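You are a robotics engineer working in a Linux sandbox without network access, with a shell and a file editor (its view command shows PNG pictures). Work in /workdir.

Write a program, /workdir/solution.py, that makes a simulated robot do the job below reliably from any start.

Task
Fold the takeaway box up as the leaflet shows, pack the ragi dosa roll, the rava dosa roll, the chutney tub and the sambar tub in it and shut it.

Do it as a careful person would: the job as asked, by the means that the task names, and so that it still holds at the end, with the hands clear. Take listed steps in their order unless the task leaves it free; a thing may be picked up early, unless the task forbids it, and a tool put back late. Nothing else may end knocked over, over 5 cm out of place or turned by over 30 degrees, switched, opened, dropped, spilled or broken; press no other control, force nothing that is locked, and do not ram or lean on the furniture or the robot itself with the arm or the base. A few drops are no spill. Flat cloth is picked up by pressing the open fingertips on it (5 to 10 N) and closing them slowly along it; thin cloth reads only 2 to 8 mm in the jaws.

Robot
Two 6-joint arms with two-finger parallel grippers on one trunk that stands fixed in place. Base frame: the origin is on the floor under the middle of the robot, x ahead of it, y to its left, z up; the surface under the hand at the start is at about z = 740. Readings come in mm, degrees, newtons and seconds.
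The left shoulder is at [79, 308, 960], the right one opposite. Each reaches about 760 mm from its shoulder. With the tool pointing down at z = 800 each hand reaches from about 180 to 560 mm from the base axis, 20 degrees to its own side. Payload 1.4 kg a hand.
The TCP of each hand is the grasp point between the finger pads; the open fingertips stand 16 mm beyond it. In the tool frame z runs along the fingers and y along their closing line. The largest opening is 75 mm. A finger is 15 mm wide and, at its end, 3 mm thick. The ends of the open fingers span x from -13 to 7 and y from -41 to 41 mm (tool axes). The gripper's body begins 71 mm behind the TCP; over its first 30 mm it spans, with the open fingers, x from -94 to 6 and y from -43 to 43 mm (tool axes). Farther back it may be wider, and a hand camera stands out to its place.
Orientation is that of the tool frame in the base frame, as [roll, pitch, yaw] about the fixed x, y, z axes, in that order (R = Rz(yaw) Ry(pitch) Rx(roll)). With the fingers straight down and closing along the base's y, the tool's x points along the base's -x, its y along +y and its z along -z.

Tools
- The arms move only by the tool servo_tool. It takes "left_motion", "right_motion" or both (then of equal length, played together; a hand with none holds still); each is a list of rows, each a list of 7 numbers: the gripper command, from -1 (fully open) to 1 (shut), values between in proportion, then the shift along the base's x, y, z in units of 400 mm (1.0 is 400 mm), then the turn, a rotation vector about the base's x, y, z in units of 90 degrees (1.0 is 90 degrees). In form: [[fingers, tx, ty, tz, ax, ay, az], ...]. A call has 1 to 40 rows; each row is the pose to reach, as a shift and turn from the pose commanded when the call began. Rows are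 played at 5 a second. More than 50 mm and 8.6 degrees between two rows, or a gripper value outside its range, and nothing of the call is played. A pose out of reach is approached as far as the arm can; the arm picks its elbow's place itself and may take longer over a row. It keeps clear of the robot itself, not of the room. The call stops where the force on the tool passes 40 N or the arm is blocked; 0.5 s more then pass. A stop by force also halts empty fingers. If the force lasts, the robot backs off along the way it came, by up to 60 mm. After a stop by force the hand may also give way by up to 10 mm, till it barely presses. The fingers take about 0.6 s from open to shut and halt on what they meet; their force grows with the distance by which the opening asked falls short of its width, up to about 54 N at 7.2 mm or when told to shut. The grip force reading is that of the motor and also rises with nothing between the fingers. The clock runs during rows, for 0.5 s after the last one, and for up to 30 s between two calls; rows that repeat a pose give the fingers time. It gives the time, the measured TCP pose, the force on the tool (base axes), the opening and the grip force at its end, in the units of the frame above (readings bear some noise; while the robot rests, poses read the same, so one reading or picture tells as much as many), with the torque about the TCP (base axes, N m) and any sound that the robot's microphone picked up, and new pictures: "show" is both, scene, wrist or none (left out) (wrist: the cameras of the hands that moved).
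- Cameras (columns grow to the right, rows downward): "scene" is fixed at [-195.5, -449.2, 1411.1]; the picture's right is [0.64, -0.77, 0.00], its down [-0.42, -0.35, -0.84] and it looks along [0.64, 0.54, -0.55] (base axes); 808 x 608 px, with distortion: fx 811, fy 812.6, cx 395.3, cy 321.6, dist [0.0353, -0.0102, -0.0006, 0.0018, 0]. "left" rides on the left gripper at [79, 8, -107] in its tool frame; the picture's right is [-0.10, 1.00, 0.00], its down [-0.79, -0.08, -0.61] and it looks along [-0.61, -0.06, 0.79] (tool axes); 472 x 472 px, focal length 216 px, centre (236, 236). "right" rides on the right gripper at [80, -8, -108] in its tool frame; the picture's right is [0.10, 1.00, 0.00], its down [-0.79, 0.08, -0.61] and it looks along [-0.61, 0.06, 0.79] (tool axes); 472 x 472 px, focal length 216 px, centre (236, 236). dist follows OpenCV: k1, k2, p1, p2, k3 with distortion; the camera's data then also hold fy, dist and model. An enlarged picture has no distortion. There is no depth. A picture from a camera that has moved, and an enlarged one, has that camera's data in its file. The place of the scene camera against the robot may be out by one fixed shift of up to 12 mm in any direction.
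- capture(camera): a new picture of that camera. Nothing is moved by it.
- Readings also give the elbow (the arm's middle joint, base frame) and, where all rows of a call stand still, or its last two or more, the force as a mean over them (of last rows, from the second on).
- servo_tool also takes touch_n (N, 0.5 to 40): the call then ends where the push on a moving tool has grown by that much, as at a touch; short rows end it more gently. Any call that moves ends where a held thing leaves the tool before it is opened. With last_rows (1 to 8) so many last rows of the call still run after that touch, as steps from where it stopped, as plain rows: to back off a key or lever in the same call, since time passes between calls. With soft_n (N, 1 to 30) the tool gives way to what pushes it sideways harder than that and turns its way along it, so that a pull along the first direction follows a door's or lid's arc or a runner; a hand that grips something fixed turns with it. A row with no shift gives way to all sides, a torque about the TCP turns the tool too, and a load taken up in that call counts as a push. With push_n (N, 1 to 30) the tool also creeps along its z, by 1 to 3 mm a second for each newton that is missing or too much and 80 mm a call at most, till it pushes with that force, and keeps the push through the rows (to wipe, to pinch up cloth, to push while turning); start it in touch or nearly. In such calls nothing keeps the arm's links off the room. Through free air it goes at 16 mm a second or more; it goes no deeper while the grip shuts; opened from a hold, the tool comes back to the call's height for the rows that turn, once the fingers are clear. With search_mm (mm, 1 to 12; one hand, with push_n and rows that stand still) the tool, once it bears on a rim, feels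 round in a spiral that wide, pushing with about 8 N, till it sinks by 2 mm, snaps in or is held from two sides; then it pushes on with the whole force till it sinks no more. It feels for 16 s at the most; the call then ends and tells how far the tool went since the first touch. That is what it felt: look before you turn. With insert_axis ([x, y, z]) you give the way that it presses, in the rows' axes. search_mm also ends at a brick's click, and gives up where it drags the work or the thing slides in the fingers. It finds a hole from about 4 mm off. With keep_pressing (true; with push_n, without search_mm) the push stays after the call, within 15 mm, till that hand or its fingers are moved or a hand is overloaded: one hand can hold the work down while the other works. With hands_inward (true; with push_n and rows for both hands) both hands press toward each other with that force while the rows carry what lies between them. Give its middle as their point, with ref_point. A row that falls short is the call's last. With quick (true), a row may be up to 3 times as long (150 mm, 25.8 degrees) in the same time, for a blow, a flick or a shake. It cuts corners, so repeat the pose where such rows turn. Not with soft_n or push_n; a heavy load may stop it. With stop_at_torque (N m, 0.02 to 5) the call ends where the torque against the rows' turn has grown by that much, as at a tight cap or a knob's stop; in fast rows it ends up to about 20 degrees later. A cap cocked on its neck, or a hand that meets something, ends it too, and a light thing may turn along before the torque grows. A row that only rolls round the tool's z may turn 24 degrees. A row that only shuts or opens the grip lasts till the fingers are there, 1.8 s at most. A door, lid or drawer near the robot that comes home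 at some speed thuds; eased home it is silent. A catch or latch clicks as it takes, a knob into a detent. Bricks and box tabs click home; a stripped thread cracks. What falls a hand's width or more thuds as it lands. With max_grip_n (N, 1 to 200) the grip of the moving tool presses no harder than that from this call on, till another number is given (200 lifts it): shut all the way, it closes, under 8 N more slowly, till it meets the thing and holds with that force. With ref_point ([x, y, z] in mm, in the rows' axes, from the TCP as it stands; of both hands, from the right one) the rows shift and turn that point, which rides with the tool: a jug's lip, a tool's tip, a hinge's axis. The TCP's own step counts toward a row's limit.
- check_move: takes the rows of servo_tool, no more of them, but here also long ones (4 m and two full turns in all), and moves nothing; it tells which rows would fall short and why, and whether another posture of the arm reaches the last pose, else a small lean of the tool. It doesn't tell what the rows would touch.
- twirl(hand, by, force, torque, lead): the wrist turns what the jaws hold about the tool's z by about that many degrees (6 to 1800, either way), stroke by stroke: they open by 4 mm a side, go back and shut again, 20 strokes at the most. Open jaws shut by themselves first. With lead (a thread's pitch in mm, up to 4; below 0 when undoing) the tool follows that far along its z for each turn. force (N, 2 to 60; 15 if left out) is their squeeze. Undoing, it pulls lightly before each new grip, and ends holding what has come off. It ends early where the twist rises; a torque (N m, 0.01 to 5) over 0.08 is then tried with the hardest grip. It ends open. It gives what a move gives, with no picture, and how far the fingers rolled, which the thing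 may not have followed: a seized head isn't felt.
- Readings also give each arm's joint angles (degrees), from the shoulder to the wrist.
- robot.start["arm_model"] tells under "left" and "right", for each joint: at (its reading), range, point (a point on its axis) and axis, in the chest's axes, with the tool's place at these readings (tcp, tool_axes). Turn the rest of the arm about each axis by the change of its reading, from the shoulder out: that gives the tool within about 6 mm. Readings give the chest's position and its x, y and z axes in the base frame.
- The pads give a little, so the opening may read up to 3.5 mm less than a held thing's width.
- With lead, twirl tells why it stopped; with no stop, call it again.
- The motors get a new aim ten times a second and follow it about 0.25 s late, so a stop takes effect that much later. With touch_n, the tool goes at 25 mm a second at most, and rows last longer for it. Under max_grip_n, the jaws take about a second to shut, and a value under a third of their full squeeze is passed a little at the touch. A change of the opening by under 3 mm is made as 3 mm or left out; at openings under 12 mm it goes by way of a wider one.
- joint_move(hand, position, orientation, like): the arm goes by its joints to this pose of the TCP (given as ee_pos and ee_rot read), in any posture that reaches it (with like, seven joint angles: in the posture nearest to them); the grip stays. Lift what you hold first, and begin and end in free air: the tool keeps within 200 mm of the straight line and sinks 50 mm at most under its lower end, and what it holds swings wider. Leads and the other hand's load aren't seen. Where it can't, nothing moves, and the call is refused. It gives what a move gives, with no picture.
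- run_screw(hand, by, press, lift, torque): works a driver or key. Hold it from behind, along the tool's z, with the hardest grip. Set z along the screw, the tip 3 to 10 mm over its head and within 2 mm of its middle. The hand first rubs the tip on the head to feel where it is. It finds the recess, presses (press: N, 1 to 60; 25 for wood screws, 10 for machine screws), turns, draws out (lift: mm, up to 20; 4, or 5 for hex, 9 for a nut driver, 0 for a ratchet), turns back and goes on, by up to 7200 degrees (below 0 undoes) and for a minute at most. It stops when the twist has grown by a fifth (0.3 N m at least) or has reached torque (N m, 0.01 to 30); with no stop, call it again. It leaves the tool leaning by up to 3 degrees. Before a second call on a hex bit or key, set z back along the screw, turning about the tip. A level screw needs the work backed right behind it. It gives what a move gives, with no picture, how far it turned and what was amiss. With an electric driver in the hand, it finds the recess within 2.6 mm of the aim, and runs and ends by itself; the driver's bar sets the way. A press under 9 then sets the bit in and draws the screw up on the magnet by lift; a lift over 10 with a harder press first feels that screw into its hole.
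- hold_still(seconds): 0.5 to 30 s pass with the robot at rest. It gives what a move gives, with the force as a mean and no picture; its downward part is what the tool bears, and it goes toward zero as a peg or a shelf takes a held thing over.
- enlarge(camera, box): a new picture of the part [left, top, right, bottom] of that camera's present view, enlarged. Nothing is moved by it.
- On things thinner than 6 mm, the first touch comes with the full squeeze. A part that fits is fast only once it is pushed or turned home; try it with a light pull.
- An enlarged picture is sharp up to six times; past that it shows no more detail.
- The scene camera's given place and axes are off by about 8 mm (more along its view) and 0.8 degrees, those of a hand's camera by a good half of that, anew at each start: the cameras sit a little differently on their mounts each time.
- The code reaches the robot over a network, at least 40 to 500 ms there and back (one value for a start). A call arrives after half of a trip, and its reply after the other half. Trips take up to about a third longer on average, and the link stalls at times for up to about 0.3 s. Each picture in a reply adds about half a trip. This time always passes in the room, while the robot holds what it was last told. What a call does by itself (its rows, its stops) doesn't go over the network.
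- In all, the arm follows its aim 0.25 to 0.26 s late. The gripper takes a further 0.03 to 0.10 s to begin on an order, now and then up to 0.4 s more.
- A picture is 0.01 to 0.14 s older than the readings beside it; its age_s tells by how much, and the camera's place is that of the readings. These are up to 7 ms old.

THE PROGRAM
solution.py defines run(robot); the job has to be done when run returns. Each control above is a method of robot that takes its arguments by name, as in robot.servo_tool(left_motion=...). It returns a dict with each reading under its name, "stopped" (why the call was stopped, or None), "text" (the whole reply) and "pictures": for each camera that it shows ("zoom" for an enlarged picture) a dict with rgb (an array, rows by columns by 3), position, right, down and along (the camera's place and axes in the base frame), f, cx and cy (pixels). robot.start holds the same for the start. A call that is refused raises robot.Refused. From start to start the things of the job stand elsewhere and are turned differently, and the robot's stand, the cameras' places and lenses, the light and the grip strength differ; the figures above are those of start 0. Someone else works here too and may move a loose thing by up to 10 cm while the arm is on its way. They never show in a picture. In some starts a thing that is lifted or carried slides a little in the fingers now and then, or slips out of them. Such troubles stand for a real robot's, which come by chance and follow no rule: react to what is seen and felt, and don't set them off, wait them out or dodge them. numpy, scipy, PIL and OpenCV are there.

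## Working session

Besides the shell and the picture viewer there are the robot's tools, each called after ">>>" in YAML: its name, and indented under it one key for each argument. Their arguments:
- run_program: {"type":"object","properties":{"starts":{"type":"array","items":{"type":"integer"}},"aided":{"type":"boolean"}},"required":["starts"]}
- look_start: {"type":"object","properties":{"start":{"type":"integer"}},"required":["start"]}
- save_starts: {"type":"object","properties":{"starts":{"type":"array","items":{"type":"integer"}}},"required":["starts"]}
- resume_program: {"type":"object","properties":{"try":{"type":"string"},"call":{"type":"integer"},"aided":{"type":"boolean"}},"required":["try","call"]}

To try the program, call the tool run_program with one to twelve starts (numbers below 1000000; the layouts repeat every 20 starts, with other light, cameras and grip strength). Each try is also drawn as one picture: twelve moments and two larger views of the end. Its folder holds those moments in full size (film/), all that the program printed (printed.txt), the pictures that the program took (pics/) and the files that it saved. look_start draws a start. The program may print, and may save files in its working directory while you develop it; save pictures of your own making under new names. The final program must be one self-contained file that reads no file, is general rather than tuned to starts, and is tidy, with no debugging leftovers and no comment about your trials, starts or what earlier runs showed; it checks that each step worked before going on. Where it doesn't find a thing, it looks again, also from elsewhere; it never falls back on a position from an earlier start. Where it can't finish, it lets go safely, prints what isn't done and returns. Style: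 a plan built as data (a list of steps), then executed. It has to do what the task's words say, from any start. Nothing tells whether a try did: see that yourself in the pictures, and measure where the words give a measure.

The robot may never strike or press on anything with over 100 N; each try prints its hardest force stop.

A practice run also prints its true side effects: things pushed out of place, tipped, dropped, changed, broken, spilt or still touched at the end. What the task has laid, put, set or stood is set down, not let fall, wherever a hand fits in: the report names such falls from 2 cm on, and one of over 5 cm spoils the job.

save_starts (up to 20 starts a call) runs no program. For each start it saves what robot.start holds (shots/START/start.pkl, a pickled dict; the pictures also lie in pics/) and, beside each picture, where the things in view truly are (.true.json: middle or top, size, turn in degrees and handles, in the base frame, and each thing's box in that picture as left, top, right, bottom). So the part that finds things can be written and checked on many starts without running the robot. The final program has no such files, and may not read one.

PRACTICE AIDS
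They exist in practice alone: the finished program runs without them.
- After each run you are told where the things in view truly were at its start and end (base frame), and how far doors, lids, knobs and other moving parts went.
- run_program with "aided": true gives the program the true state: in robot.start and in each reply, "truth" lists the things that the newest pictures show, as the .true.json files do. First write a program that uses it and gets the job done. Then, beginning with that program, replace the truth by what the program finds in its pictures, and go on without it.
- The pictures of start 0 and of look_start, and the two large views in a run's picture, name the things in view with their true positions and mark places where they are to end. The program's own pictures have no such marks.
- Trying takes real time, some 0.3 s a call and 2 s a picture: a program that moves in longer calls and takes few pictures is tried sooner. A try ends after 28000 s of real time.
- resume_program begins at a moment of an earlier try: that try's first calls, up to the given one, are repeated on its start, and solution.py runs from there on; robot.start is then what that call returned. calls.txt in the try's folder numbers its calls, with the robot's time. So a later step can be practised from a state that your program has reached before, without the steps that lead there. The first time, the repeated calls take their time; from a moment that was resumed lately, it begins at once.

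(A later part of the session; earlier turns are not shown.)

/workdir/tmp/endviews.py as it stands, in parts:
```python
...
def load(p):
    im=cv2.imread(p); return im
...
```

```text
truly, at the start (base frame, mm): takeaway box middle [349.0, 88.0, 741.0], turned -173.0 degrees; ragi dosa roll middle [450.0, -393.0, 756.0], turned -126.0 degrees; takeaway box inside top [350.0, 87.0, 743.0], turned -173.0 degrees; rava dosa roll middle [413.0, -440.0, 756.0], turned -129.0 degrees; chutney tub middle [236.0, 367.0, 754.0], turned -177.0 degrees; sambar tub middle [341.0, 463.0, 754.0], turned -121.0 degrees; takeaway box front wall middle [333.0, 211.0, 741.0], turned to -0.0 degrees (shut 90.0, open 0.0); takeaway box wall top middle [329.0, 240.0, 741.0], turned to -0.0 degrees (shut 90.0, open 0.0); takeaway box inner wall middle [326.0, 269.0, 741.0], turned to -0.0 degrees (shut 90.0, open 0.0); takeaway box right lid wing middle [274.0, -168.0, 741.0], turned to 0.0 degrees (shut 90.0, open 0.0); takeaway box lid middle [381.0, -151.0, 741.0], turned to 0.0 degrees (shut 90.0, open 0.0); takeaway box right back ear middle [248.0, -48.0, 741.0], turned to 0.0 degrees (shut 90.0, open 0.0); takeaway box back wall middle [365.0, -34.0, 741.0], turned to -0.0 degrees (shut 90.0, open 0.0); takeaway box right front ear middle [216.0, 195.0, 741.0], turned to -0.0 degrees (shut 90.0, open 0.0); takeaway box left front ear middle [450.0, 225.0, 741.0], turned to -0.0 degrees (shut 90.0, open 0.0); takeaway box lid flap middle [396.0, -263.0, 741.0], turned to 0.0 degrees (shut 90.0, open 0.0)
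truly, at the end (base frame, mm): takeaway box middle [357.0, -2.0, 741.0], turned -93.0 degrees; steel dosa platter middle [431.0, -416.0, 744.0], turned -128.0 degrees; takeaway box left side middle [361.0, 89.0, 768.0], turned to 89.6 degrees (shut 90.0, open 0.0); takeaway box left lid wing middle [362.0, 85.0, 773.0], turned to 88.0 degrees (shut 90.0, open 0.0); takeaway box right side middle [352.0, -94.0, 768.0], turned to 89.3 degrees (shut 90.0, open 0.0); takeaway box right lid wing middle [354.0, -90.0, 773.0], turned to 88.0 degrees (shut 90.0, open 0.0); takeaway box left front ear middle [266.0, 64.0, 768.0], turned to 89.6 degrees (shut 90.0, open 0.0); takeaway box wall top middle [263.0, 2.0, 795.0], turned to 87.2 degrees (shut 90.0, open 0.0); takeaway box lid flap middle [270.0, 2.0, 771.0], turned to 90.2 degrees (shut 90.0, open 0.0); takeaway box inner wall middle [267.0, 2.0, 769.0], turned to 92.0 degrees (shut 90.0, open 0.0); takeaway box lid middle [361.0, -2.0, 794.0], turned to 90.1 degrees (shut 90.0, open 0.0); takeaway box front wall middle [260.0, 2.0, 768.0], turned to 89.5 degrees (shut 90.0, open 0.0)
truly, parts that move: takeaway box front wall turns from 90 (shut) to 0 (open) degrees: -0 at the start, -0 to 90.5 on the way, 89.5 at the end; takeaway box wall top turns from 90 (shut) to 0 (open) degrees: -0 at the start, -0 to 98.2 on the way, 87.2 at the end; takeaway box inner wall turns from 90 (shut) to 0 (open) degrees: -0 at the start, -0 to 111.2 on the way, 92 at the end; takeaway box right lid wing turns from 90 (shut) to 0 (open) degrees: 0 at the start, -0.2 to 138.8 on the way, 88 at the end; takeaway box lid turns from 90 (shut) to 0 (open) degrees: 0 at the start, -1.5 to 90.1 on the way, 90.1 at the end; takeaway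 box right back ear turns from 90 (shut) to 0 (open) degrees: 0 at the start, -78.8 to 161.9 on the way, 90 at the end; takeaway box back wall turns from 90 (shut) to 0 (open) degrees: -0 at the start, -0.2 to 90.5 on the way, 90.4 at the end; takeaway box right front ear turns from 90 (shut) to 0 (open) degrees: -0 at the start, -78.9 to 161.8 on the way, 89.6 at the end
The box is folded, packed and shut.

start 235: the program ran to its end; ended at 1606 s after 736 calls; force stops 0; side effects: none; picture: runs/116_start235/film.png
truly, at the start (base frame, mm): takeaway box middle [303.0, 106.0, 741.0], turned -169.0 degrees; ragi dosa roll middle [453.0, -520.0, 756.0], turned 41.0 degrees; takeaway box inside top [303.0, 104.0, 743.0], turned -169.0 degrees; rava dosa roll middle [500.0, -482.0, 756.0], turned 38.0 degrees; chutney tub middle [419.0, 357.0, 754.0], turned 10.0 degrees; sambar tub middle [637.0, 362.0, 754.0], turned -13.0 degrees; takeaway box left front ear middle [394.0, 249.0, 741.0], turned to -0.0 degrees (shut 90.0, open 0.0); takeaway box front wall middle [279.0, 227.0, 741.0], turned to -0.0 degrees (shut 90.0, open 0.0); takeaway box left side middle [419.0, 129.0, 741.0], turned to 0.0 degrees (shut 90.0, open 0.0); takeaway box wall top middle [273.0, 256.0, 741.0], turned to -0.0 degrees (shut 90.0, open 0.0); takeaway box inner wall middle [267.0, 285.0, 741.0], turned to -0.0 degrees (shut 90.0, open 0.0); takeaway box right side middle [187.0, 83.0, 741.0], turned to 0.0 degrees (shut 90.0, open 0.0); takeaway box left back ear middle [443.0, 9.0, 741.0], turned to 0.0 degrees (shut 90.0, open 0.0); takeaway box back wall middle [327.0, -15.0, 741.0], turned to -0.0 degrees (shut 90.0, open 0.0); steel dosa platter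 middle [477.0, -501.0, 744.0], turned 39.0 degrees; takeaway box right back ear middle [211.0, -37.0, 741.0], turned to 0.0 degrees (shut 90.0, open 0.0)
truly, at the end (base frame, mm): takeaway box middle [354.0, -3.0, 741.0], turned -92.0 degrees; steel dosa platter middle [477.0, -501.0, 744.0], turned 39.0 degrees; takeaway box right side middle [351.0, -94.0, 768.0], turned to 90.1 degrees (shut 90.0, open 0.0); takeaway box right lid wing middle [353.0, -91.0, 772.0], turned to 88.1 degrees (shut 90.0, open 0.0); takeaway box left side middle [357.0, 89.0, 768.0], turned to 89.3 degrees (shut 90.0, open 0.0); takeaway box left lid wing middle [358.0, 85.0, 772.0], turned to 88.0 degrees (shut 90.0, open 0.0); takeaway box wall top middle [260.0, 0.0, 795.0], turned to 89.7 degrees (shut 90.0, open 0.0); takeaway box lid middle [358.0, -3.0, 793.0], turned to 90.7 degrees (shut 90.0, open 0.0); takeaway box lid flap middle [268.0, 0.0, 769.0], turned to 89.6 degrees (shut 90.0, open 0.0); takeaway box inner wall middle [264.0, 0.0, 768.0], turned to 89.6 degrees (shut 90.0, open 0.0); takeaway box front wall middle [257.0, 0.0, 768.0], turned to 89.5 degrees (shut 90.0, open 0.0)
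truly, parts that move: takeaway box left front ear turns from 90 (shut) to 0 (open) degrees: -0 at the start, -78.9 to 155.7 on the way, 89.6 at the end; takeaway box front wall turns from 90 (shut) to 0 (open) degrees: -0 at the start, -0 to 90.5 on the way, 89.5 at the end; takeaway box left side turns from 90 (shut) to 0 (open) degrees: 0 at the start, 0 to 161.7 on the way, 89.3 at the end; takeaway box wall top turns from 90 (shut) to 0 (open) degrees: -0 at the start, -0.1 to 98.1 on the way, 89.7 at the end; takeaway box inner wall turns from 90 (shut) to 0 (open) degrees: -0 at the start, -0.1 to 111.1 on the way, 89.6 at the end; takeaway box right side turns from 90 (shut) to 0 (open) degrees: 0 at the start, 0 to 161.9 on the way, 90.1 at the end; takeaway box left back ear turns from 90 (shut) to 0 (open) degrees: 0 at the start, -78.9 to 151.9 on the way, 90 at the end; takeaway box back wall turns from 90 (shut) to 0 (open) degrees: -0 at the start, -3.1 to 90.5 on the way, 90.4 at the end
The box is folded, packed and shut.

start 236: the program ran to its end; ended at 1662 s after 873 calls; force stops 1, the hardest at 43 N; side effects: parcel roll broken; picture: runs/116_start236/film.png
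truly, at the start (base frame, mm): takeaway box middle [391.0, 134.0, 741.0], turned 169.0 degrees; ragi dosa roll middle [312.0, -281.0, 756.0], turned -106.0 degrees; takeaway box inside top [391.0, 132.0, 743.0], turned 169.0 degrees; rava dosa roll middle [293.0, -338.0, 756.0], turned -109.0 degrees; chutney tub middle [237.0, 361.0, 754.0], turned 75.0 degrees; sambar tub middle [566.0, 421.0, 754.0], turned -52.0 degrees; takeaway box right front ear middle [299.0, 277.0, 741.0], turned to -0.0 degrees (shut 90.0, open 0.0); takeaway box right side middle [275.0, 157.0, 741.0], turned to 0.0 degrees (shut 90.0, open 0.0); takeaway box right lid wing middle [237.0, -85.0, 741.0], turned to 0.0 degrees (shut 90.0, open 0.0); takeaway box front wall middle [415.0, 255.0, 741.0], turned to -0.0 degrees (shut 90.0, open 0.0); takeaway box wall top middle [421.0, 284.0, 741.0], turned to -0.0 degrees (shut 90.0, open 0.0); takeaway box lid middle [343.0, -103.0, 741.0], turned to 0.0 degrees (shut 90.0, open 0.0); takeaway box right back ear middle [251.0, 37.0, 741.0], turned to 0.0 degrees (shut 90.0, open 0.0); takeaway box inner wall middle [427.0, 313.0, 741.0], turned to -0.0 degrees (shut 90.0, open 0.0); takeaway box back wall middle [367.0, 13.0, 741.0], turned to -0.0 degrees (shut 90.0, open 0.0); takeaway box lid flap middle [321.0, -214.0, 741.0], turned to 0.0 degrees (shut 90.0, open 0.0)
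truly, at the end (base frame, mm): takeaway box middle [348.0, 5.0, 741.0], turned -94.0 degrees; steel dosa platter middle [300.0, -319.0, 744.0], turned -110.0 degrees; takeaway box left side middle [354.0, 96.0, 768.0], turned to 90.3 degrees (shut 90.0, open 0.0); takeaway box left lid wing middle [356.0, 92.0, 773.0], turned to 88.1 degrees (shut 90.0, open 0.0); takeaway box right side middle [342.0, -87.0, 768.0], turned to 89.3 degrees (shut 90.0, open 0.0); takeaway box right lid wing middle [344.0, -83.0, 773.0], turned to 88.0 degrees (shut 90.0, open 0.0); takeaway box right front ear middle [251.0, -51.0, 768.0], turned to 89.6 degrees (shut 90.0, open 0.0); takeaway box wall top middle [255.0, 11.0, 795.0], turned to 87.6 degrees (shut 90.0, open 0.0); takeaway box lid flap middle [262.0, 10.0, 771.0], turned to 88.9 degrees (shut 90.0, open 0.0); takeaway box inner wall middle [258.0, 11.0, 769.0], turned to 91.6 degrees (shut 90.0, open 0.0); takeaway box front wall middle [251.0, 11.0, 768.0], turned to 89.5 degrees (shut 90.0, open 0.0); takeaway box lid middle [354.0, 4.0, 794.0], turned to 91.2 degrees (shut 90.0, open 0.0)
truly, parts that move: takeaway box right front ear turns from 90 (shut) to 0 (open) degrees: -0 at the start, -69.7 to 162.5 on the way, 89.6 at the end; takeaway box right side turns from 90 (shut) to 0 (open) degrees: 0 at the start, 0 to 160.7 on the way, 89.3 at the end; takeaway box right lid wing turns from 90 (shut) to 0 (open) degrees: 0 at the start, 0 to 131.9 on the way, 88 at the end; takeaway box front wall turns from 90 (shut) to 0 (open) degrees: -0 at the start, -0.1 to 90.5 on the way, 89.5 at the end; takeaway box wall top turns from 90 (shut) to 0 (open) degrees: -0 at the start, -0 to 98.2 on the way, 87.6 at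 the end; takeaway box lid turns from 90 (shut) to 0 (open) degrees: 0 at the start, -1.7 to 91.2 on the way, 91.2 at the end; takeaway box right back ear turns from 90 (shut) to 0 (open) degrees: 0 at the start, -76.6 to 162.1 on the way, 90.3 at the end; takeaway box inner wall turns from 90 (shut) to 0 (open) degrees: -0 at the start, -0 to 112.3 on the way, 91.6 at the end
right side: the finger slipped off the wall's edge
right side: stopped in row 2 (left hand): the force on the tool passed its limit at 43 N (the readings are from after the stop); the commanded pose is now the measured one
front wall: the finger jams against the front
left lid wing: the left hand fell short
The box is folded, packed and shut.

start 237: the program ran to its end; ended at 1332 s after 697 calls; force stops 1, the hardest at 40 N; side effects: none; picture: runs/116_start237/film.png
truly, at the start (base frame, mm): takeaway box middle [338.0, -127.0, 741.0], turned 20.0 degrees; ragi dosa roll middle [330.0, -481.0, 756.0], turned -19.0 degrees; takeaway box inside top [337.0, -126.0, 743.0], turned 20.0 degrees; rava dosa roll middle [386.0, -502.0, 756.0], turned -22.0 degrees; chutney tub middle [357.0, 353.0, 754.0], turned 21.0 degrees; sambar tub middle [540.0, 306.0, 754.0], turned 11.0 degrees; takeaway box front wall middle [379.0, -244.0, 741.0], turned to -0.0 degrees (shut 90.0, open 0.0); takeaway box wall top middle [389.0, -272.0, 741.0], turned to -0.0 degrees (shut 90.0, open 0.0); takeaway box left front ear middle [267.0, -282.0, 741.0], turned to -0.0 degrees (shut 90.0, open 0.0); takeaway box inner wall middle [399.0, -299.0, 741.0], turned to -0.0 degrees (shut 90.0, open 0.0); takeaway box left side middle [226.0, -167.0, 741.0], turned to 0.0 degrees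 (shut 90.0, open 0.0); takeaway box right front ear middle [490.0, -203.0, 741.0], turned to -0.0 degrees (shut 90.0, open 0.0); takeaway box lid flap middle [219.0, 207.0, 741.0], turned to 0.0 degrees (shut 90.0, open 0.0); takeaway box right side middle [449.0, -88.0, 741.0], turned to 0.0 degrees (shut 90.0, open 0.0); takeaway box back wall middle [296.0, -11.0, 741.0], turned to -0.0 degrees (shut 90.0, open 0.0); takeaway box left back ear middle [185.0, -51.0, 741.0], turned to 0.0 degrees (shut 90.0, open 0.0)
truly, at the end (base frame, mm): takeaway box middle [372.0, -8.0, 741.0], turned -92.0 degrees; steel dosa platter middle [358.0, -492.0, 744.0], turned -21.0 degrees; takeaway box right side middle [369.0, -100.0, 768.0], turned to 90.0 degrees (shut 90.0, open 0.0); takeaway box right lid wing middle [371.0, -96.0, 771.0], turned to 88.1 degrees (shut 90.0, open 0.0); takeaway box left side middle [375.0, 83.0, 768.0], turned to 89.4 degrees (shut 90.0, open 0.0); takeaway box left lid wing middle [377.0, 79.0, 771.0], turned to 88.0 degrees (shut 90.0, open 0.0); takeaway box wall top middle [278.0, -5.0, 795.0], turned to 81.8 degrees (shut 90.0, open 0.0); takeaway box lid middle [377.0, -9.0, 792.0], turned to 91.7 degrees (shut 90.0, open 0.0); takeaway box inner wall middle [282.0, -5.0, 769.0], turned to 97.3 degrees (shut 90.0, open 0.0); takeaway box lid flap middle [286.0, -5.0, 768.0], turned to 88.5 degrees (shut 90.0, open 0.0); takeaway box front wall middle [275.0, -5.0, 768.0], turned to 89.5 degrees (shut 90.0, open 0.0)
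truly, parts that move: takeaway box front wall turns from 90 (shut) to 0 (open) degrees: -0 at the start, -0 to 90.5 on the way, 89.5 at the end; takeaway box wall top turns from 90 (shut) to 0 (open) degrees: -0 at the start, -0.1 to 97.5 on the way, 81.8 at the end; takeaway box left front ear turns from 90 (shut) to 0 (open) degrees: -0 at the start, -74.5 to 163.6 on the way, 89.6 at the end; takeaway box inner wall turns from 90 (shut) to 0 (open) degrees: -0 at the start, -0 to 106.9 on the way, 97.3 at the end; takeaway box left side turns from 90 (shut) to 0 (open) degrees: 0 at the start, 0 to 161.1 on the way, 89.4 at the end; takeaway box right front ear turns from 90 (shut) to 0 (open) degrees: -0 at the start, -78.8 to 154.2 on the way, 89.6 at the end; takeaway box lid flap turns from 90 (shut) to 0 (open) degrees: 0 at the start, -27.1 to 109.7 on the way, 88.5 at the end; takeaway box right side turns from 90 (shut) to 0 (open) degrees: 0 at the start, 0 to 161.5 on the way, 90 at the end
right side: stopped in row 11 (left hand): the force on the tool passed its limit at 40 N (the readings are from after the stop); the commanded pose is now the measured one
The box is folded, packed and shut.

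start 238: the program ran to its end; ended at 1475 s after 747 calls; force stops 0; side effects: none; picture: runs/116_start238/film.png
truly, at the start (base frame, mm): takeaway box middle [391.0, 151.0, 741.0], turned 148.0 degrees; ragi dosa roll middle [405.0, -401.0, 756.0], turned -173.0 degrees; takeaway box inside top [390.0, 150.0, 743.0], turned 148.0 degrees; rava dosa roll middle [345.0, -406.0, 756.0], turned -176.0 degrees; chutney tub middle [389.0, 494.0, 754.0], turned 30.0 degrees; sambar tub middle [556.0, 358.0, 754.0], turned -9.0 degrees; takeaway box lid middle [261.0, -53.0, 741.0], turned to 0.0 degrees (shut 90.0, open 0.0); takeaway box lid flap middle [200.0, -148.0, 741.0], turned to 0.0 degrees (shut 90.0, open 0.0); takeaway box left lid wing middle [350.0, -113.0, 741.0], turned to 0.0 degrees (shut 90.0, open 0.0); takeaway box right lid wing middle [168.0, 2.0, 741.0], turned to 0.0 degrees (shut 90.0, open 0.0); takeaway box back wall middle [324.0, 47.0, 741.0], turned to -0.0 degrees (shut 90.0, open 0.0); takeaway box left back ear middle [424.0, -16.0, 741.0], turned to 0.0 degrees (shut 90.0, open 0.0); takeaway box right front ear middle [357.0, 318.0, 741.0], turned to -0.0 degrees (shut 90.0, open 0.0); takeaway box right back ear middle [225.0, 111.0, 741.0], turned to 0.0 degrees (shut 90.0, open 0.0); takeaway box inner wall middle [489.0, 305.0, 741.0], turned to -0.0 degrees (shut 90.0, open 0.0); takeaway box wall top middle [473.0, 280.0, 741.0], turned to -0.0 degrees (shut 90.0, open 0.0)
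truly, at the end (base frame, mm): takeaway box inside top [365.0, -7.0, 743.0], turned -95.0 degrees; steel dosa platter middle [375.0, -404.0, 744.0], turned -175.0 degrees; takeaway box right side middle [356.0, -98.0, 768.0], turned to 89.8 degrees (shut 90.0, open 0.0); takeaway box left side middle [370.0, 85.0, 768.0], turned to 90.2 degrees (shut 90.0, open 0.0); takeaway box right lid wing middle [358.0, -94.0, 771.0], turned to 88.1 degrees (shut 90.0, open 0.0); takeaway box left lid wing middle [372.0, 81.0, 771.0], turned to 88.1 degrees (shut 90.0, open 0.0); takeaway box wall top middle [270.0, 1.0, 794.0], turned to 94.8 degrees (shut 90.0, open 0.0); takeaway box inner wall middle [274.0, 1.0, 768.0], turned to 84.4 degrees (shut 90.0, open 0.0); takeaway box front wall middle [267.0, 1.0, 768.0], turned to 89.5 degrees (shut 90.0, open 0.0); takeaway box lid flap middle [277.0, 0.0, 767.0], turned to 88.8 degrees (shut 90.0, open 0.0); takeaway box lid middle [368.0, -7.0, 792.0], turned to 91.4 degrees (shut 90.0, open 0.0)
truly, parts that move: takeaway box lid turns from 90 (shut) to 0 (open) degrees: 0 at the start, -1.6 to 91.4 on the way, 91.4 at the end; takeaway box lid flap turns from 90 (shut) to 0 (open) degrees: 0 at the start, -26.2 to 120.5 on the way, 88.8 at the end; takeaway box left lid wing turns from 90 (shut) to 0 (open) degrees: 0 at the start, 0 to 142.4 on the way, 88.1 at the end; takeaway box right lid wing turns from 90 (shut) to 0 (open) degrees: 0 at the start, 0 to 138.5 on the way, 88.1 at the end; takeaway box back wall turns from 90 (shut) to 0 (open) degrees: -0 at the start, -0.4 to 90.5 on the way, 90.4 at the end; takeaway box left back ear turns from 90 (shut) to 0 (open) degrees: 0 at the start, -78.5 to 154.8 on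 the way, 90 at the end; takeaway box right front ear turns from 90 (shut) to 0 (open) degrees: -0 at the start, -73 to 161.5 on the way, 89.6 at the end; takeaway box right back ear turns from 90 (shut) to 0 (open) degrees: 0 at the start, -77.6 to 161.6 on the way, 89.9 at the end
The box is folded, packed and shut.

start 239: the program ran to its end; ended at 1782 s after 772 calls; force stops 0; side effects: none; picture: runs/116_start239/film.png
truly, at the start (base frame, mm): takeaway box middle [349.0, 138.0, 741.0], turned 173.0 degrees; ragi dosa roll middle [309.0, -444.0, 756.0], turned 100.0 degrees; takeaway box inside top [349.0, 137.0, 743.0], turned 173.0 degrees; rava dosa roll middle [301.0, -384.0, 756.0], turned 97.0 degrees; chutney tub middle [538.0, 378.0, 754.0], turned 66.0 degrees; sambar tub middle [231.0, 498.0, 754.0], turned -67.0 degrees; steel dosa platter middle [305.0, -414.0, 744.0], turned 98.0 degrees; takeaway box inner wall middle [372.0, 319.0, 741.0], turned to -0.0 degrees (shut 90.0, open 0.0); takeaway box lid flap middle [303.0, -214.0, 741.0], turned to 0.0 degrees (shut 90.0, open 0.0); takeaway box wall top middle [369.0, 290.0, 741.0], turned to -0.0 degrees (shut 90.0, open 0.0); takeaway box right front ear middle [248.0, 275.0, 741.0], turned to -0.0 degrees (shut 90.0, open 0.0); takeaway box front wall middle [365.0, 260.0, 741.0], turned to -0.0 degrees (shut 90.0, open 0.0); takeaway box left lid wing middle [424.0, -118.0, 741.0], turned to 0.0 degrees (shut 90.0, open 0.0); takeaway box left front ear middle [482.0, 245.0, 741.0], turned to -0.0 degrees (shut 90.0, open 0.0); takeaway box lid middle [318.0, -101.0, 741.0], turned to 0.0 degrees (shut 90.0, open 0.0)
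truly, at the end (base frame, mm): takeaway box middle [375.0, -18.0, 741.0], turned -97.0 degrees; takeaway box inside top [377.0, -18.0, 743.0], turned -97.0 degrees; steel dosa platter middle [305.0, -414.0, 744.0], turned 98.0 degrees; takeaway box right side middle [364.0, -109.0, 768.0], turned to 90.0 degrees (shut 90.0, open 0.0); takeaway box right lid wing middle [366.0, -105.0, 770.0], turned to 88.1 degrees (shut 90.0, open 0.0); takeaway box left side middle [386.0, 73.0, 768.0], turned to 90.6 degrees (shut 90.0, open 0.0); takeaway box left lid wing middle [387.0, 69.0, 770.0], turned to 88.1 degrees (shut 90.0, open 0.0); takeaway box wall top middle [282.0, -6.0, 795.0], turned to 87.3 degrees (shut 90.0, open 0.0); takeaway box lid middle [380.0, -18.0, 791.0], turned to 91.4 degrees (shut 90.0, open 0.0); takeaway box inner wall middle [286.0, -7.0, 769.0], turned to 91.9 degrees (shut 90.0, open 0.0); takeaway box front wall middle [279.0, -6.0, 768.0], turned to 89.5 degrees (shut 90.0, open 0.0); takeaway box lid flap middle [289.0, -7.0, 766.0], turned to 88.9 degrees (shut 90.0, open 0.0); takeaway box back wall middle [471.0, -30.0, 768.0], turned to 90.5 degrees (shut 90.0, open 0.0)
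truly, parts that move: takeaway box inner wall turns from 90 (shut) to 0 (open) degrees: -0 at the start, -0 to 109 on the way, 91.9 at the end; takeaway box lid flap turns from 90 (shut) to 0 (open) degrees: 0 at the start, -28.3 to 121.4 on the way, 88.9 at the end; takeaway box wall top turns from 90 (shut) to 0 (open) degrees: -0 at the start, -0 to 97.6 on the way, 87.3 at the end; takeaway box right front ear turns from 90 (shut) to 0 (open) degrees: -0 at the start, -76.2 to 161.5 on the way, 89.6 at the end; takeaway box front wall turns from 90 (shut) to 0 (open) degrees: -0 at the start, -0 to 90.5 on the way, 89.5 at the end; takeaway box left lid wing turns from 90 (shut) to 0 (open) degrees: 0 at the start, 0 to 135.7 on the way, 88.1 at the end; takeaway box left front ear turns from 90 (shut) to 0 (open) degrees: -0 at the start, -78.3 to 159 on the way, 89.6 at the end; takeaway box lid turns from 90 (shut) to 0 (open) degrees: 0 at the start, -1.6 to 91.4 on the way, 91.4 at the end
The box is folded, packed and shut.
```

```bash
cd /workdir && cmp solution.py final_v2.py && echo same && cat tmp/endviews.py && ls runs/116_start231 runs/116_start231/film && ls runs/116_start231/pics | wc -l && cat runs/116_start231/printed.txt
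```

```text
same
import glob,sys,json,numpy as np,cv2,os
def load(p):
    im=cv2.imread(p); return im
def crop(p,centre):
    j=json.load(open(p[:-4]+'.json')); im=load(p)
    d=np.array(centre)-j['position']; z=d@j['along']
    if z<50: return None,0
    u=j['cx']+j['f']*(d@j['right'])/z; v=j['cy']+j['f']*(d@j['down'])/z
    r=j['f']*175/z
    M=np.array([[150/r,0,150-u*150/r],[0,150/r,150-v*150/r]])
    return cv2.warpAffine(im,M,(300,300),flags=cv2.INTER_CUBIC),z
def colours(im):
    l=np.log(cv2.GaussianBlur(im.astype(np.float32),(0,0),1.5)+4); red=l[...,2]-l[...,1]; y=l[...,1]-l[...,0]
    return (red<-0.2).sum(), ((red>0.4)&(y>0.75)).sum()
rows=[]
for s in range(200,212):
    P=sorted(glob.glob(f'runs/109_start{s}/pics/*.png'),key=lambda p:int(os.path.basename(p).split('_')[0]))
    C=[crop(p,(365,5,765)) for p in P[-60:]]
    # the latest picture from afar in which the green bands and the orange lid show inside the box
    cand=[i for i,(im,z) in enumerate(C) if im is not None and z>250 and colours(im[70:230,70:230])[0]>1200 and colours(im[70:230,70:230])[1]>500]
    ims=[C[cand[-1]][0] if cand else np.zeros((300,300,3),np.uint8),C[-2][0],C[-1][0]]
    cv2.putText(ims[0],str(s),(5,22),0,0.8,(255,255,255),2); rows.append(np.hstack(ims))
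for k in (0,1):
    r=rows[6*k:6*k+6]; cv2.imwrite(f'tmp/end{k}.png',np.hstack([np.vstack(r[:3]),np.vstack(r[3:])]))
runs/116_start231:
calls.txt
film
film.png
pics
printed.txt
solution.py

runs/116_start231/film:
00_0s.png
01_57s.png
02_95s.png
03_152s.png
04_245s.png
05_377s.png
06_524s.png
07_721s.png
08_890s.png
09_1105s.png
10_1324s.png
11_1609s.png
256
right side: the finger slipped off the wall's edge
ragi dosa roll: stopped in row 5 (right hand): the held thing left the tool; the commanded pose is now the measured one
The box is folded, packed and shut.
```

View /workdir/runs/116_start231/film.png

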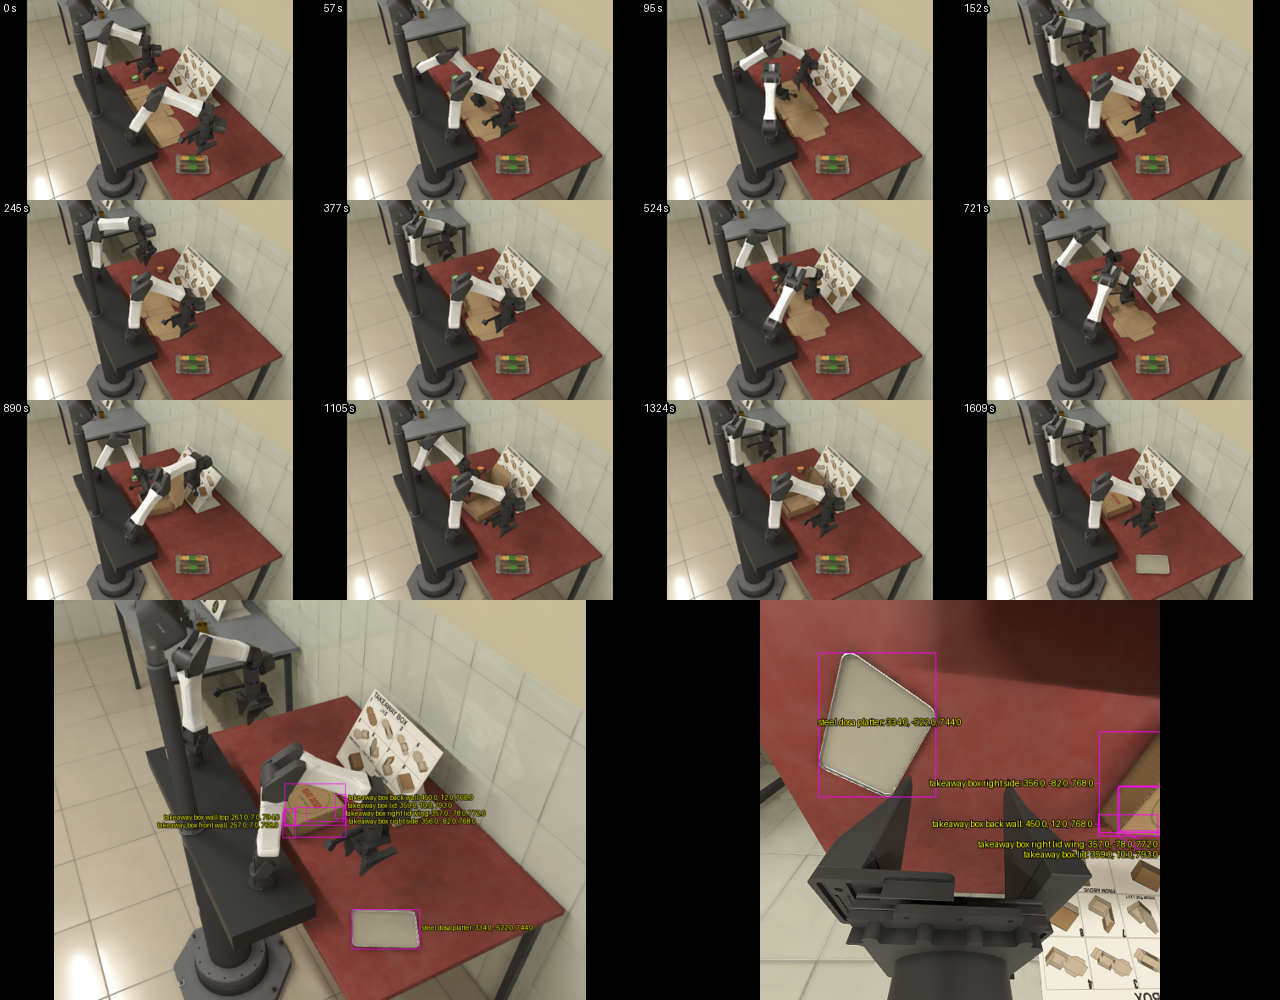

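```bash
cd /workdir && sed -i 's/range(200,212)/range(228,240)/; s/runs\/109_start/runs\/116_start/' tmp/endviews.py && python3 tmp/endviews.py && ls -la tmp/end0.png tmp/end1.png
```

```text
-rw-r--r-- 1 agent agent 2305647 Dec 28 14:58 tmp/end0.png
-rw-r--r-- 1 agent agent 2349854 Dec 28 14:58 tmp/end1.png
```

View /workdir/tmp/end0.png

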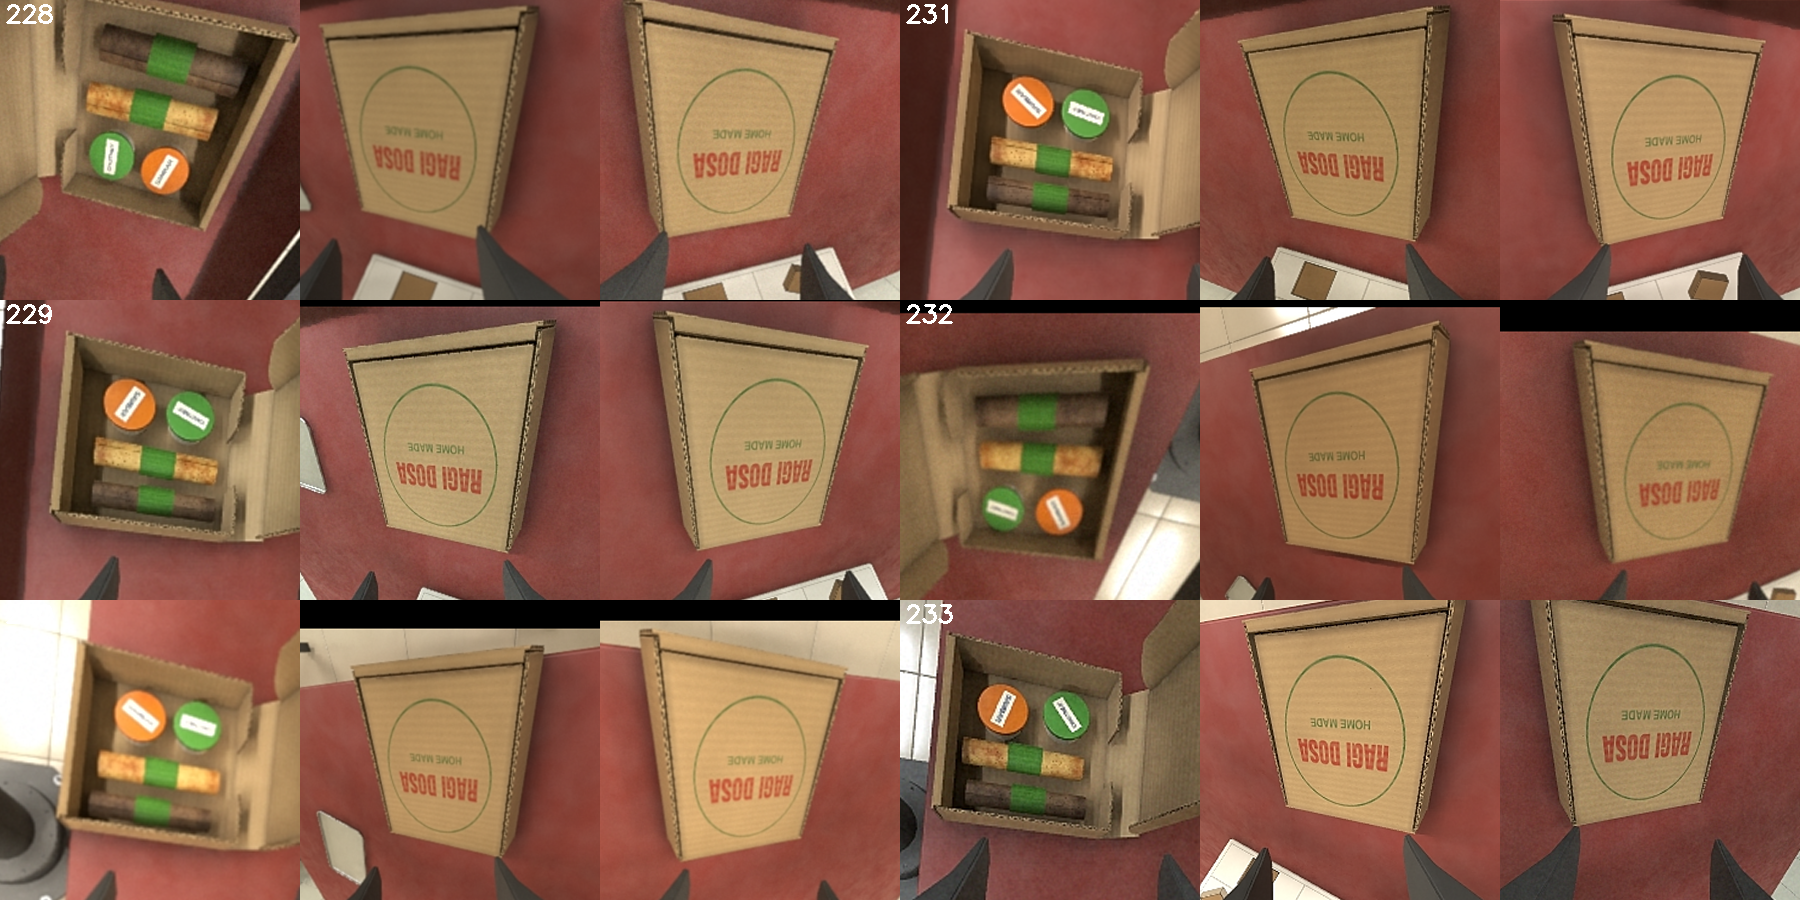

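View /workdir/tmp/end1.png

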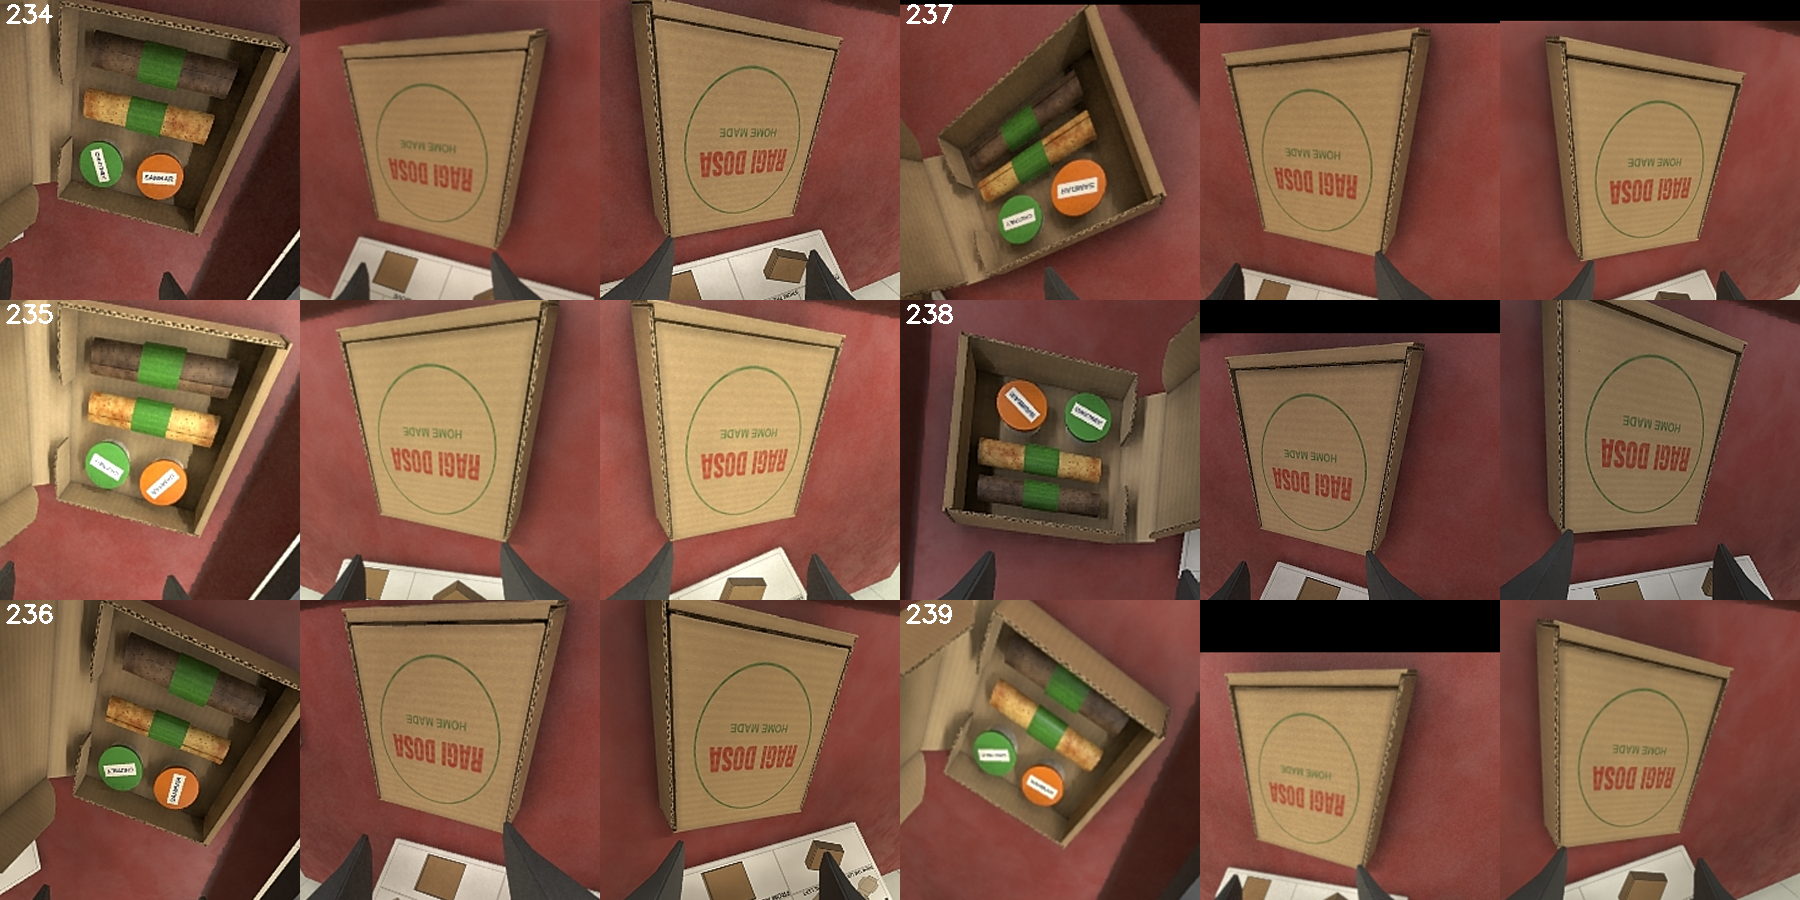

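```bash
cd /workdir && head -3 runs/116_start236/calls.txt | cut -c1-300; grep -n "max_grip_n" runs/116_start236/calls.txt | cut -c1-260 | tail -20; cat tmp/pp.py; ls runs/116_start236/pics/*.png | wc -l
```

```text
1 2.6 s servo_tool
2 4.2 s servo_tool
3 4.2 s capture
import sys,glob,os,cv2,numpy as np
run,a,b=sys.argv[1],int(sys.argv[2]),int(sys.argv[3]); cols=int(sys.argv[4]) if len(sys.argv)>4 else 4; sc=float(sys.argv[5]) if len(sys.argv)>5 else 0.85
P=sorted(glob.glob(f'runs/{run}/pics/*.png'),key=lambda p:int(os.path.basename(p).split('_')[0]))
ims=[]
for p in P:
    n=int(os.path.basename(p).split('_')[0])
    if a<=n<=b and 'scene' not in p:
        im=cv2.resize(cv2.imread(p),None,fx=sc,fy=sc,interpolation=cv2.INTER_AREA); cv2.putText(im,os.path.basename(p)[:-4],(4,16),0,0.55,(255,255,255),2); ims.append(im)
while len(ims)%cols: ims.append(ims[0]*0)
cv2.imwrite('tmp/m.png',np.vstack([np.hstack(ims[i:i+cols]) for i in range(0,len(ims),cols)]))
138
```

```bash
cd /workdir && grep -nE "#" solution.py | cut -c1-200; echo; grep -nEi "trial|start [0-9]|earlier run|debug|TODO|pickle|open\(|truth" solution.py; sed -n 1,30p solution.py
```

```text
16:# ---------------------------------------------------------------- geometry
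69:# -------------------------------------------------------------------- arms
80:FLEX = np.array([0.25, 0.25, 0.25, 0.1, 0.1, 0.1])  # share of a joint's lag by which its link bends unseen
81:ZEROS = {hand: np.zeros(6) for hand in HANDS}  # how far each joint stands beyond its reading, as the cameras tell
82:TRUNK = np.array([[(30, 0, 864), (140, 420, 28)], [(30, 0, 790), (128, 150, 60)]])  # chest and stand: middle, half size
83:BARRED = {hand: [] for hand in HANDS}  # postures that have not served in the present step
85:# Balls that cover a hand: x, y, distance behind the tips, radius, and the
86:# radius that the robot's own collision check keeps free.
94:# Balls that cover the forearm: how far from the elbow, how far above the line to the wrist, and the same two radii.
96:ARM_RADII = np.vstack([(40, 40), FOREARM_BALLS[:, 2:], [(36, 36)] * 3])  # wrist motor, forearm, upper arm
194:# ----------------------------------------------------------------- the box
196:# In the box's frame u runs across and v toward the lid, from the middle of the base.
298:# ------------------------------------------------------------------ motion
341:        self.bias = {hand: np.zeros(3) for hand in HANDS}  # what a hand's camera last saw of its place's error
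413:        for hand in HANDS if stopped else dict(short):  # a stop lets both arms go slack, moving or not
453:# ------------------------------------------------------------------ seeing
456:CAMERA = np.array([79.5, 0, -123.5])  # from the fingertips, in the tool's axes
457:FINGERTIPS = np.array([[5.5, -39, -2.5], [5.5, 39, -2.5]])  # where that camera sees the open fingers end
458:HAND_ERROR = np.array([0.7, 0.7, 0.7, 3, 3, 3])  # turn and shift that the joints' zeros leave unexplained
751:# The table as seen from above.
753:FARTHEST = 760.0  # nothing of the job is sought beyond the arms' reach
818:# name: size, height at which it shows, and its marks, each as weights of colours and a shape
862:# ------------------------------------------------------------ the workplace
864:GOOD = 14.0  # margin with which a planned move counts as safe
865:STAND = 165.0  # the robot's stand reaches out this far over the table
866:UNSEEN = 530.0  # the hands go no farther out before the table has been seen
867:SWEEPS = (0, 60, -50)  # how far to the side the hands look the table over, time after time
868:SURE = 0.6  # how well a picture has to bear the box out
884:        self.things, self.packed = {}, {}  # those on the table, and the (u, v, turn) of those in the box
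886:        self.mirrored = False  # whether the blank lay with its front wall to the right
887:        self.cameras = {}  # each hand's tint and mount
888:        self.retries = 0  # how often the present piece of work has been tried in vain
889:        self.doubted = set()  # parts on which the last try broke off
890:        self.unfit = []  # hands and postures that have just failed to serve
891:        self.last_had = np.zeros(3)  # where to look first for a thing that is neither among those on the table nor in the box
1182:        self.drag = 0.0  # the push that it takes to lower the hand through free air
1285:# ----------------------------------------------------------- moving the box
1399:# ----------------------------------------------------------------- folding
1437:            deeper = 1.2 * (angle < 10 and x > -WALL - 7)  # the pad is to bite at the very bottom of the edge
1498:        worth_it = min(max(start + 60, 1.8 * start + 14), goal - 7)  # a crease springs back by nearly a half
1583:             for camera in (1, -1) for u in (0, 25, 40)]  # off the middle, the fingers' broad side faces away from the wing
1627:        level = (0, lane.drag)  # on a level path nothing holds the hand up
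1637:        self.hold.down(sure=SURE / 2 if flat else SURE)  # the box may be propped up on the finger
1651:            if lane.felt()[0] > (12.5 if x < -55 else 19):  # farther in, the tip has to slip past a crease
1665:        else:  # a front that has been rolled before falls back unless the outer finger stays on it
1672:            with contextlib.suppress(Trouble):  # the jolt as the tabs scrape past the floor may stop a move
1767:# ----------------------------------------------------------------- packing
1789:            fetch.margin = min(fetch.margin + 12, 5)  # a last resort is tried even with no room to spare
1803:        # The jaws never shut on a roll so far as to dent it.
1876:        while self.roll and arms.grip(hand) < 1.7 and self.closed > 22:  # on its side, a roll is narrower
1923:# ---------------------------------------------------------------- shutting
1994:    UPRIGHT = 102.0  # the lid's turn at which the wings are still clear of the sides
1995:    SLIDE = 14.0  # how far the lid draws the box along
2012:        if cell.retries:  # the hands take turns at leading, the one at the flatter wing first
2051:        arms.move({c.hand: [c.row(sinking[0], -7, 0, 7)] for c in self.clamps}, rest=1)  # briskly, or the pads creep off
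2125:        arms.go(hand, (spot + UP * 80, R), (None, None, 0), rest=3)  # the jaws shut well clear of the lid's edge
2131:# ---------------------------------------------------------------- the plan
2133:# A step works on its parts, in the order that suits the hands, till each one's progress has reached the aim.
2134:# If that fails in so many tries, the least will do. place: where the box had best stand, front wall to the left.
2135:# undone: tells whether later work has spoilt the step, so that it has to be done again.
2137:SETBACKS = 5  # how often the plan may go back
2173:    allowance = 10 * (lid_turn(cell.box) > 143)  # so far down, a wing is hard to see, and splayed wide unless it is inside
2183:    allowance = np.clip(6 * (total - 171), 20, 45)  # the lower the lid, the flatter what is left outside has to lie

2213:    while todo := [part for part in step.parts if tries[part] and step.progress(cell, part) < step.aim]:
2215:            return max(((step.work(cell, box, part), part) for part in todo), key=lambda pair: pair[0].margin)
2217:        work, part, former, troubled = None, todo[0], cell.box, False
"""Fold a takeaway box, pack two dosa rolls and two tubs in it, and shut it.

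Lengths are in mm, angles in degrees (joint angles in radians), forces in N.
A hand's pose is the point between its fingertips and the tool's axes.
"""
import collections
import contextlib
import itertools
import re

import cv2
import numpy as np
from scipy.spatial import cKDTree
from scipy.spatial.transform import Rotation

# ---------------------------------------------------------------- geometry

UP = np.array([0.0, 0.0, 1.0])


def cos(degrees):
    return np.cos(np.radians(degrees))


def sin(degrees):
    return np.sin(np.radians(degrees))


def wrap(degrees):
    return (degrees + 180) % 360 - 180
```

```bash
cd /workdir && python3 - <<'EOF'
import glob,os,json,numpy as np
P=sorted(glob.glob('runs/116_start236/pics/*.png'),key=lambda p:int(os.path.basename(p).split('_')[0]))
for p in P[-62:]:
    j=json.load(open(p[:-4]+'.json')); print(os.path.basename(p)[:-4], np.round(j['position']).astype(int).tolist(), end=' | ')
EOF
```

```text
604_right [241, -149, 911] | 609_left [484, 255, 1052] | 622_left [306, 152, 1124] | 625_right [326, -172, 1180] | 628_left [324, 157, 923] | 633_right [455, -262, 1045] | 646_left [308, 149, 1125] | 649_right [321, -126, 1135] | 652_right [252, -106, 959] | 660_right [262, 1, 943] | 665_left [322, 206, 1015] | 677_left [361, 153, 1131] | 680_right [332, -149, 1118] | 683_left [243, 181, 1247] | 686_right [242, -163, 1238] | 689_right [289, -134, 942] | 694_left [369, 127, 1076] | 706_left [363, 148, 1128] | 709_right [318, -180, 1163] | 712_left [249, 176, 1244] | 715_right [249, -165, 1232] | 719_right [301, -125, 958] | 727_left [218, 111, 884] | 732_right [357, -124, 1044] | 744_left [356, 170, 1120] | 747_right [380, -149, 1179] | 751_right [286, -60, 958] | 759_right [225, -44, 930] | 764_left [444, 221, 1102] | 776_left [352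, 144, 1134] | 779_right [305, -178, 1167] | 782_right [205, -266, 917] | 784_right [216, -267, 897] | 791_right [282, -99, 924] | 798_left [348, 148, 1124] | 801_right [301, -182, 1163] | 804_left [246, 46, 956] | 812_right [236, -370, 951] | 814_right [236, -362, 933] | 821_right [424, 12, 949] | 830_left [322, 148, 1119] | 833_right [360, -149, 1121] | 836_left [233, 405, 943] | 838_left [226, 411, 924] | 844_left [451, 77, 952] | 851_left [321, 149, 1114] | 854_right [339, -172, 1173] | 857_left [565, 495, 928] | 859_left [572, 502, 908] | 865_left [387, 114, 944] | 873_left [315, 147, 1113] | 876_right [352, -150, 1120] | 879_right [262, -62, 956] | 887_right [459, -146, 1021] | 890_left [408, 123, 1052] | 904_left [296, 180, 1164] | 907_right [344, -151, 1121] | 911_right [433, 50, 959] | 916_left [394, 128, 1013] | 918_left [322, 131, 982] | 933_left [258, 148, 1052] | 936_right [260, -152, 1051] | 
```

```bash
cd /workdir && python3 tmp/pp.py 116_start236 779 833 4 0.9
```

```text
(no output)
```

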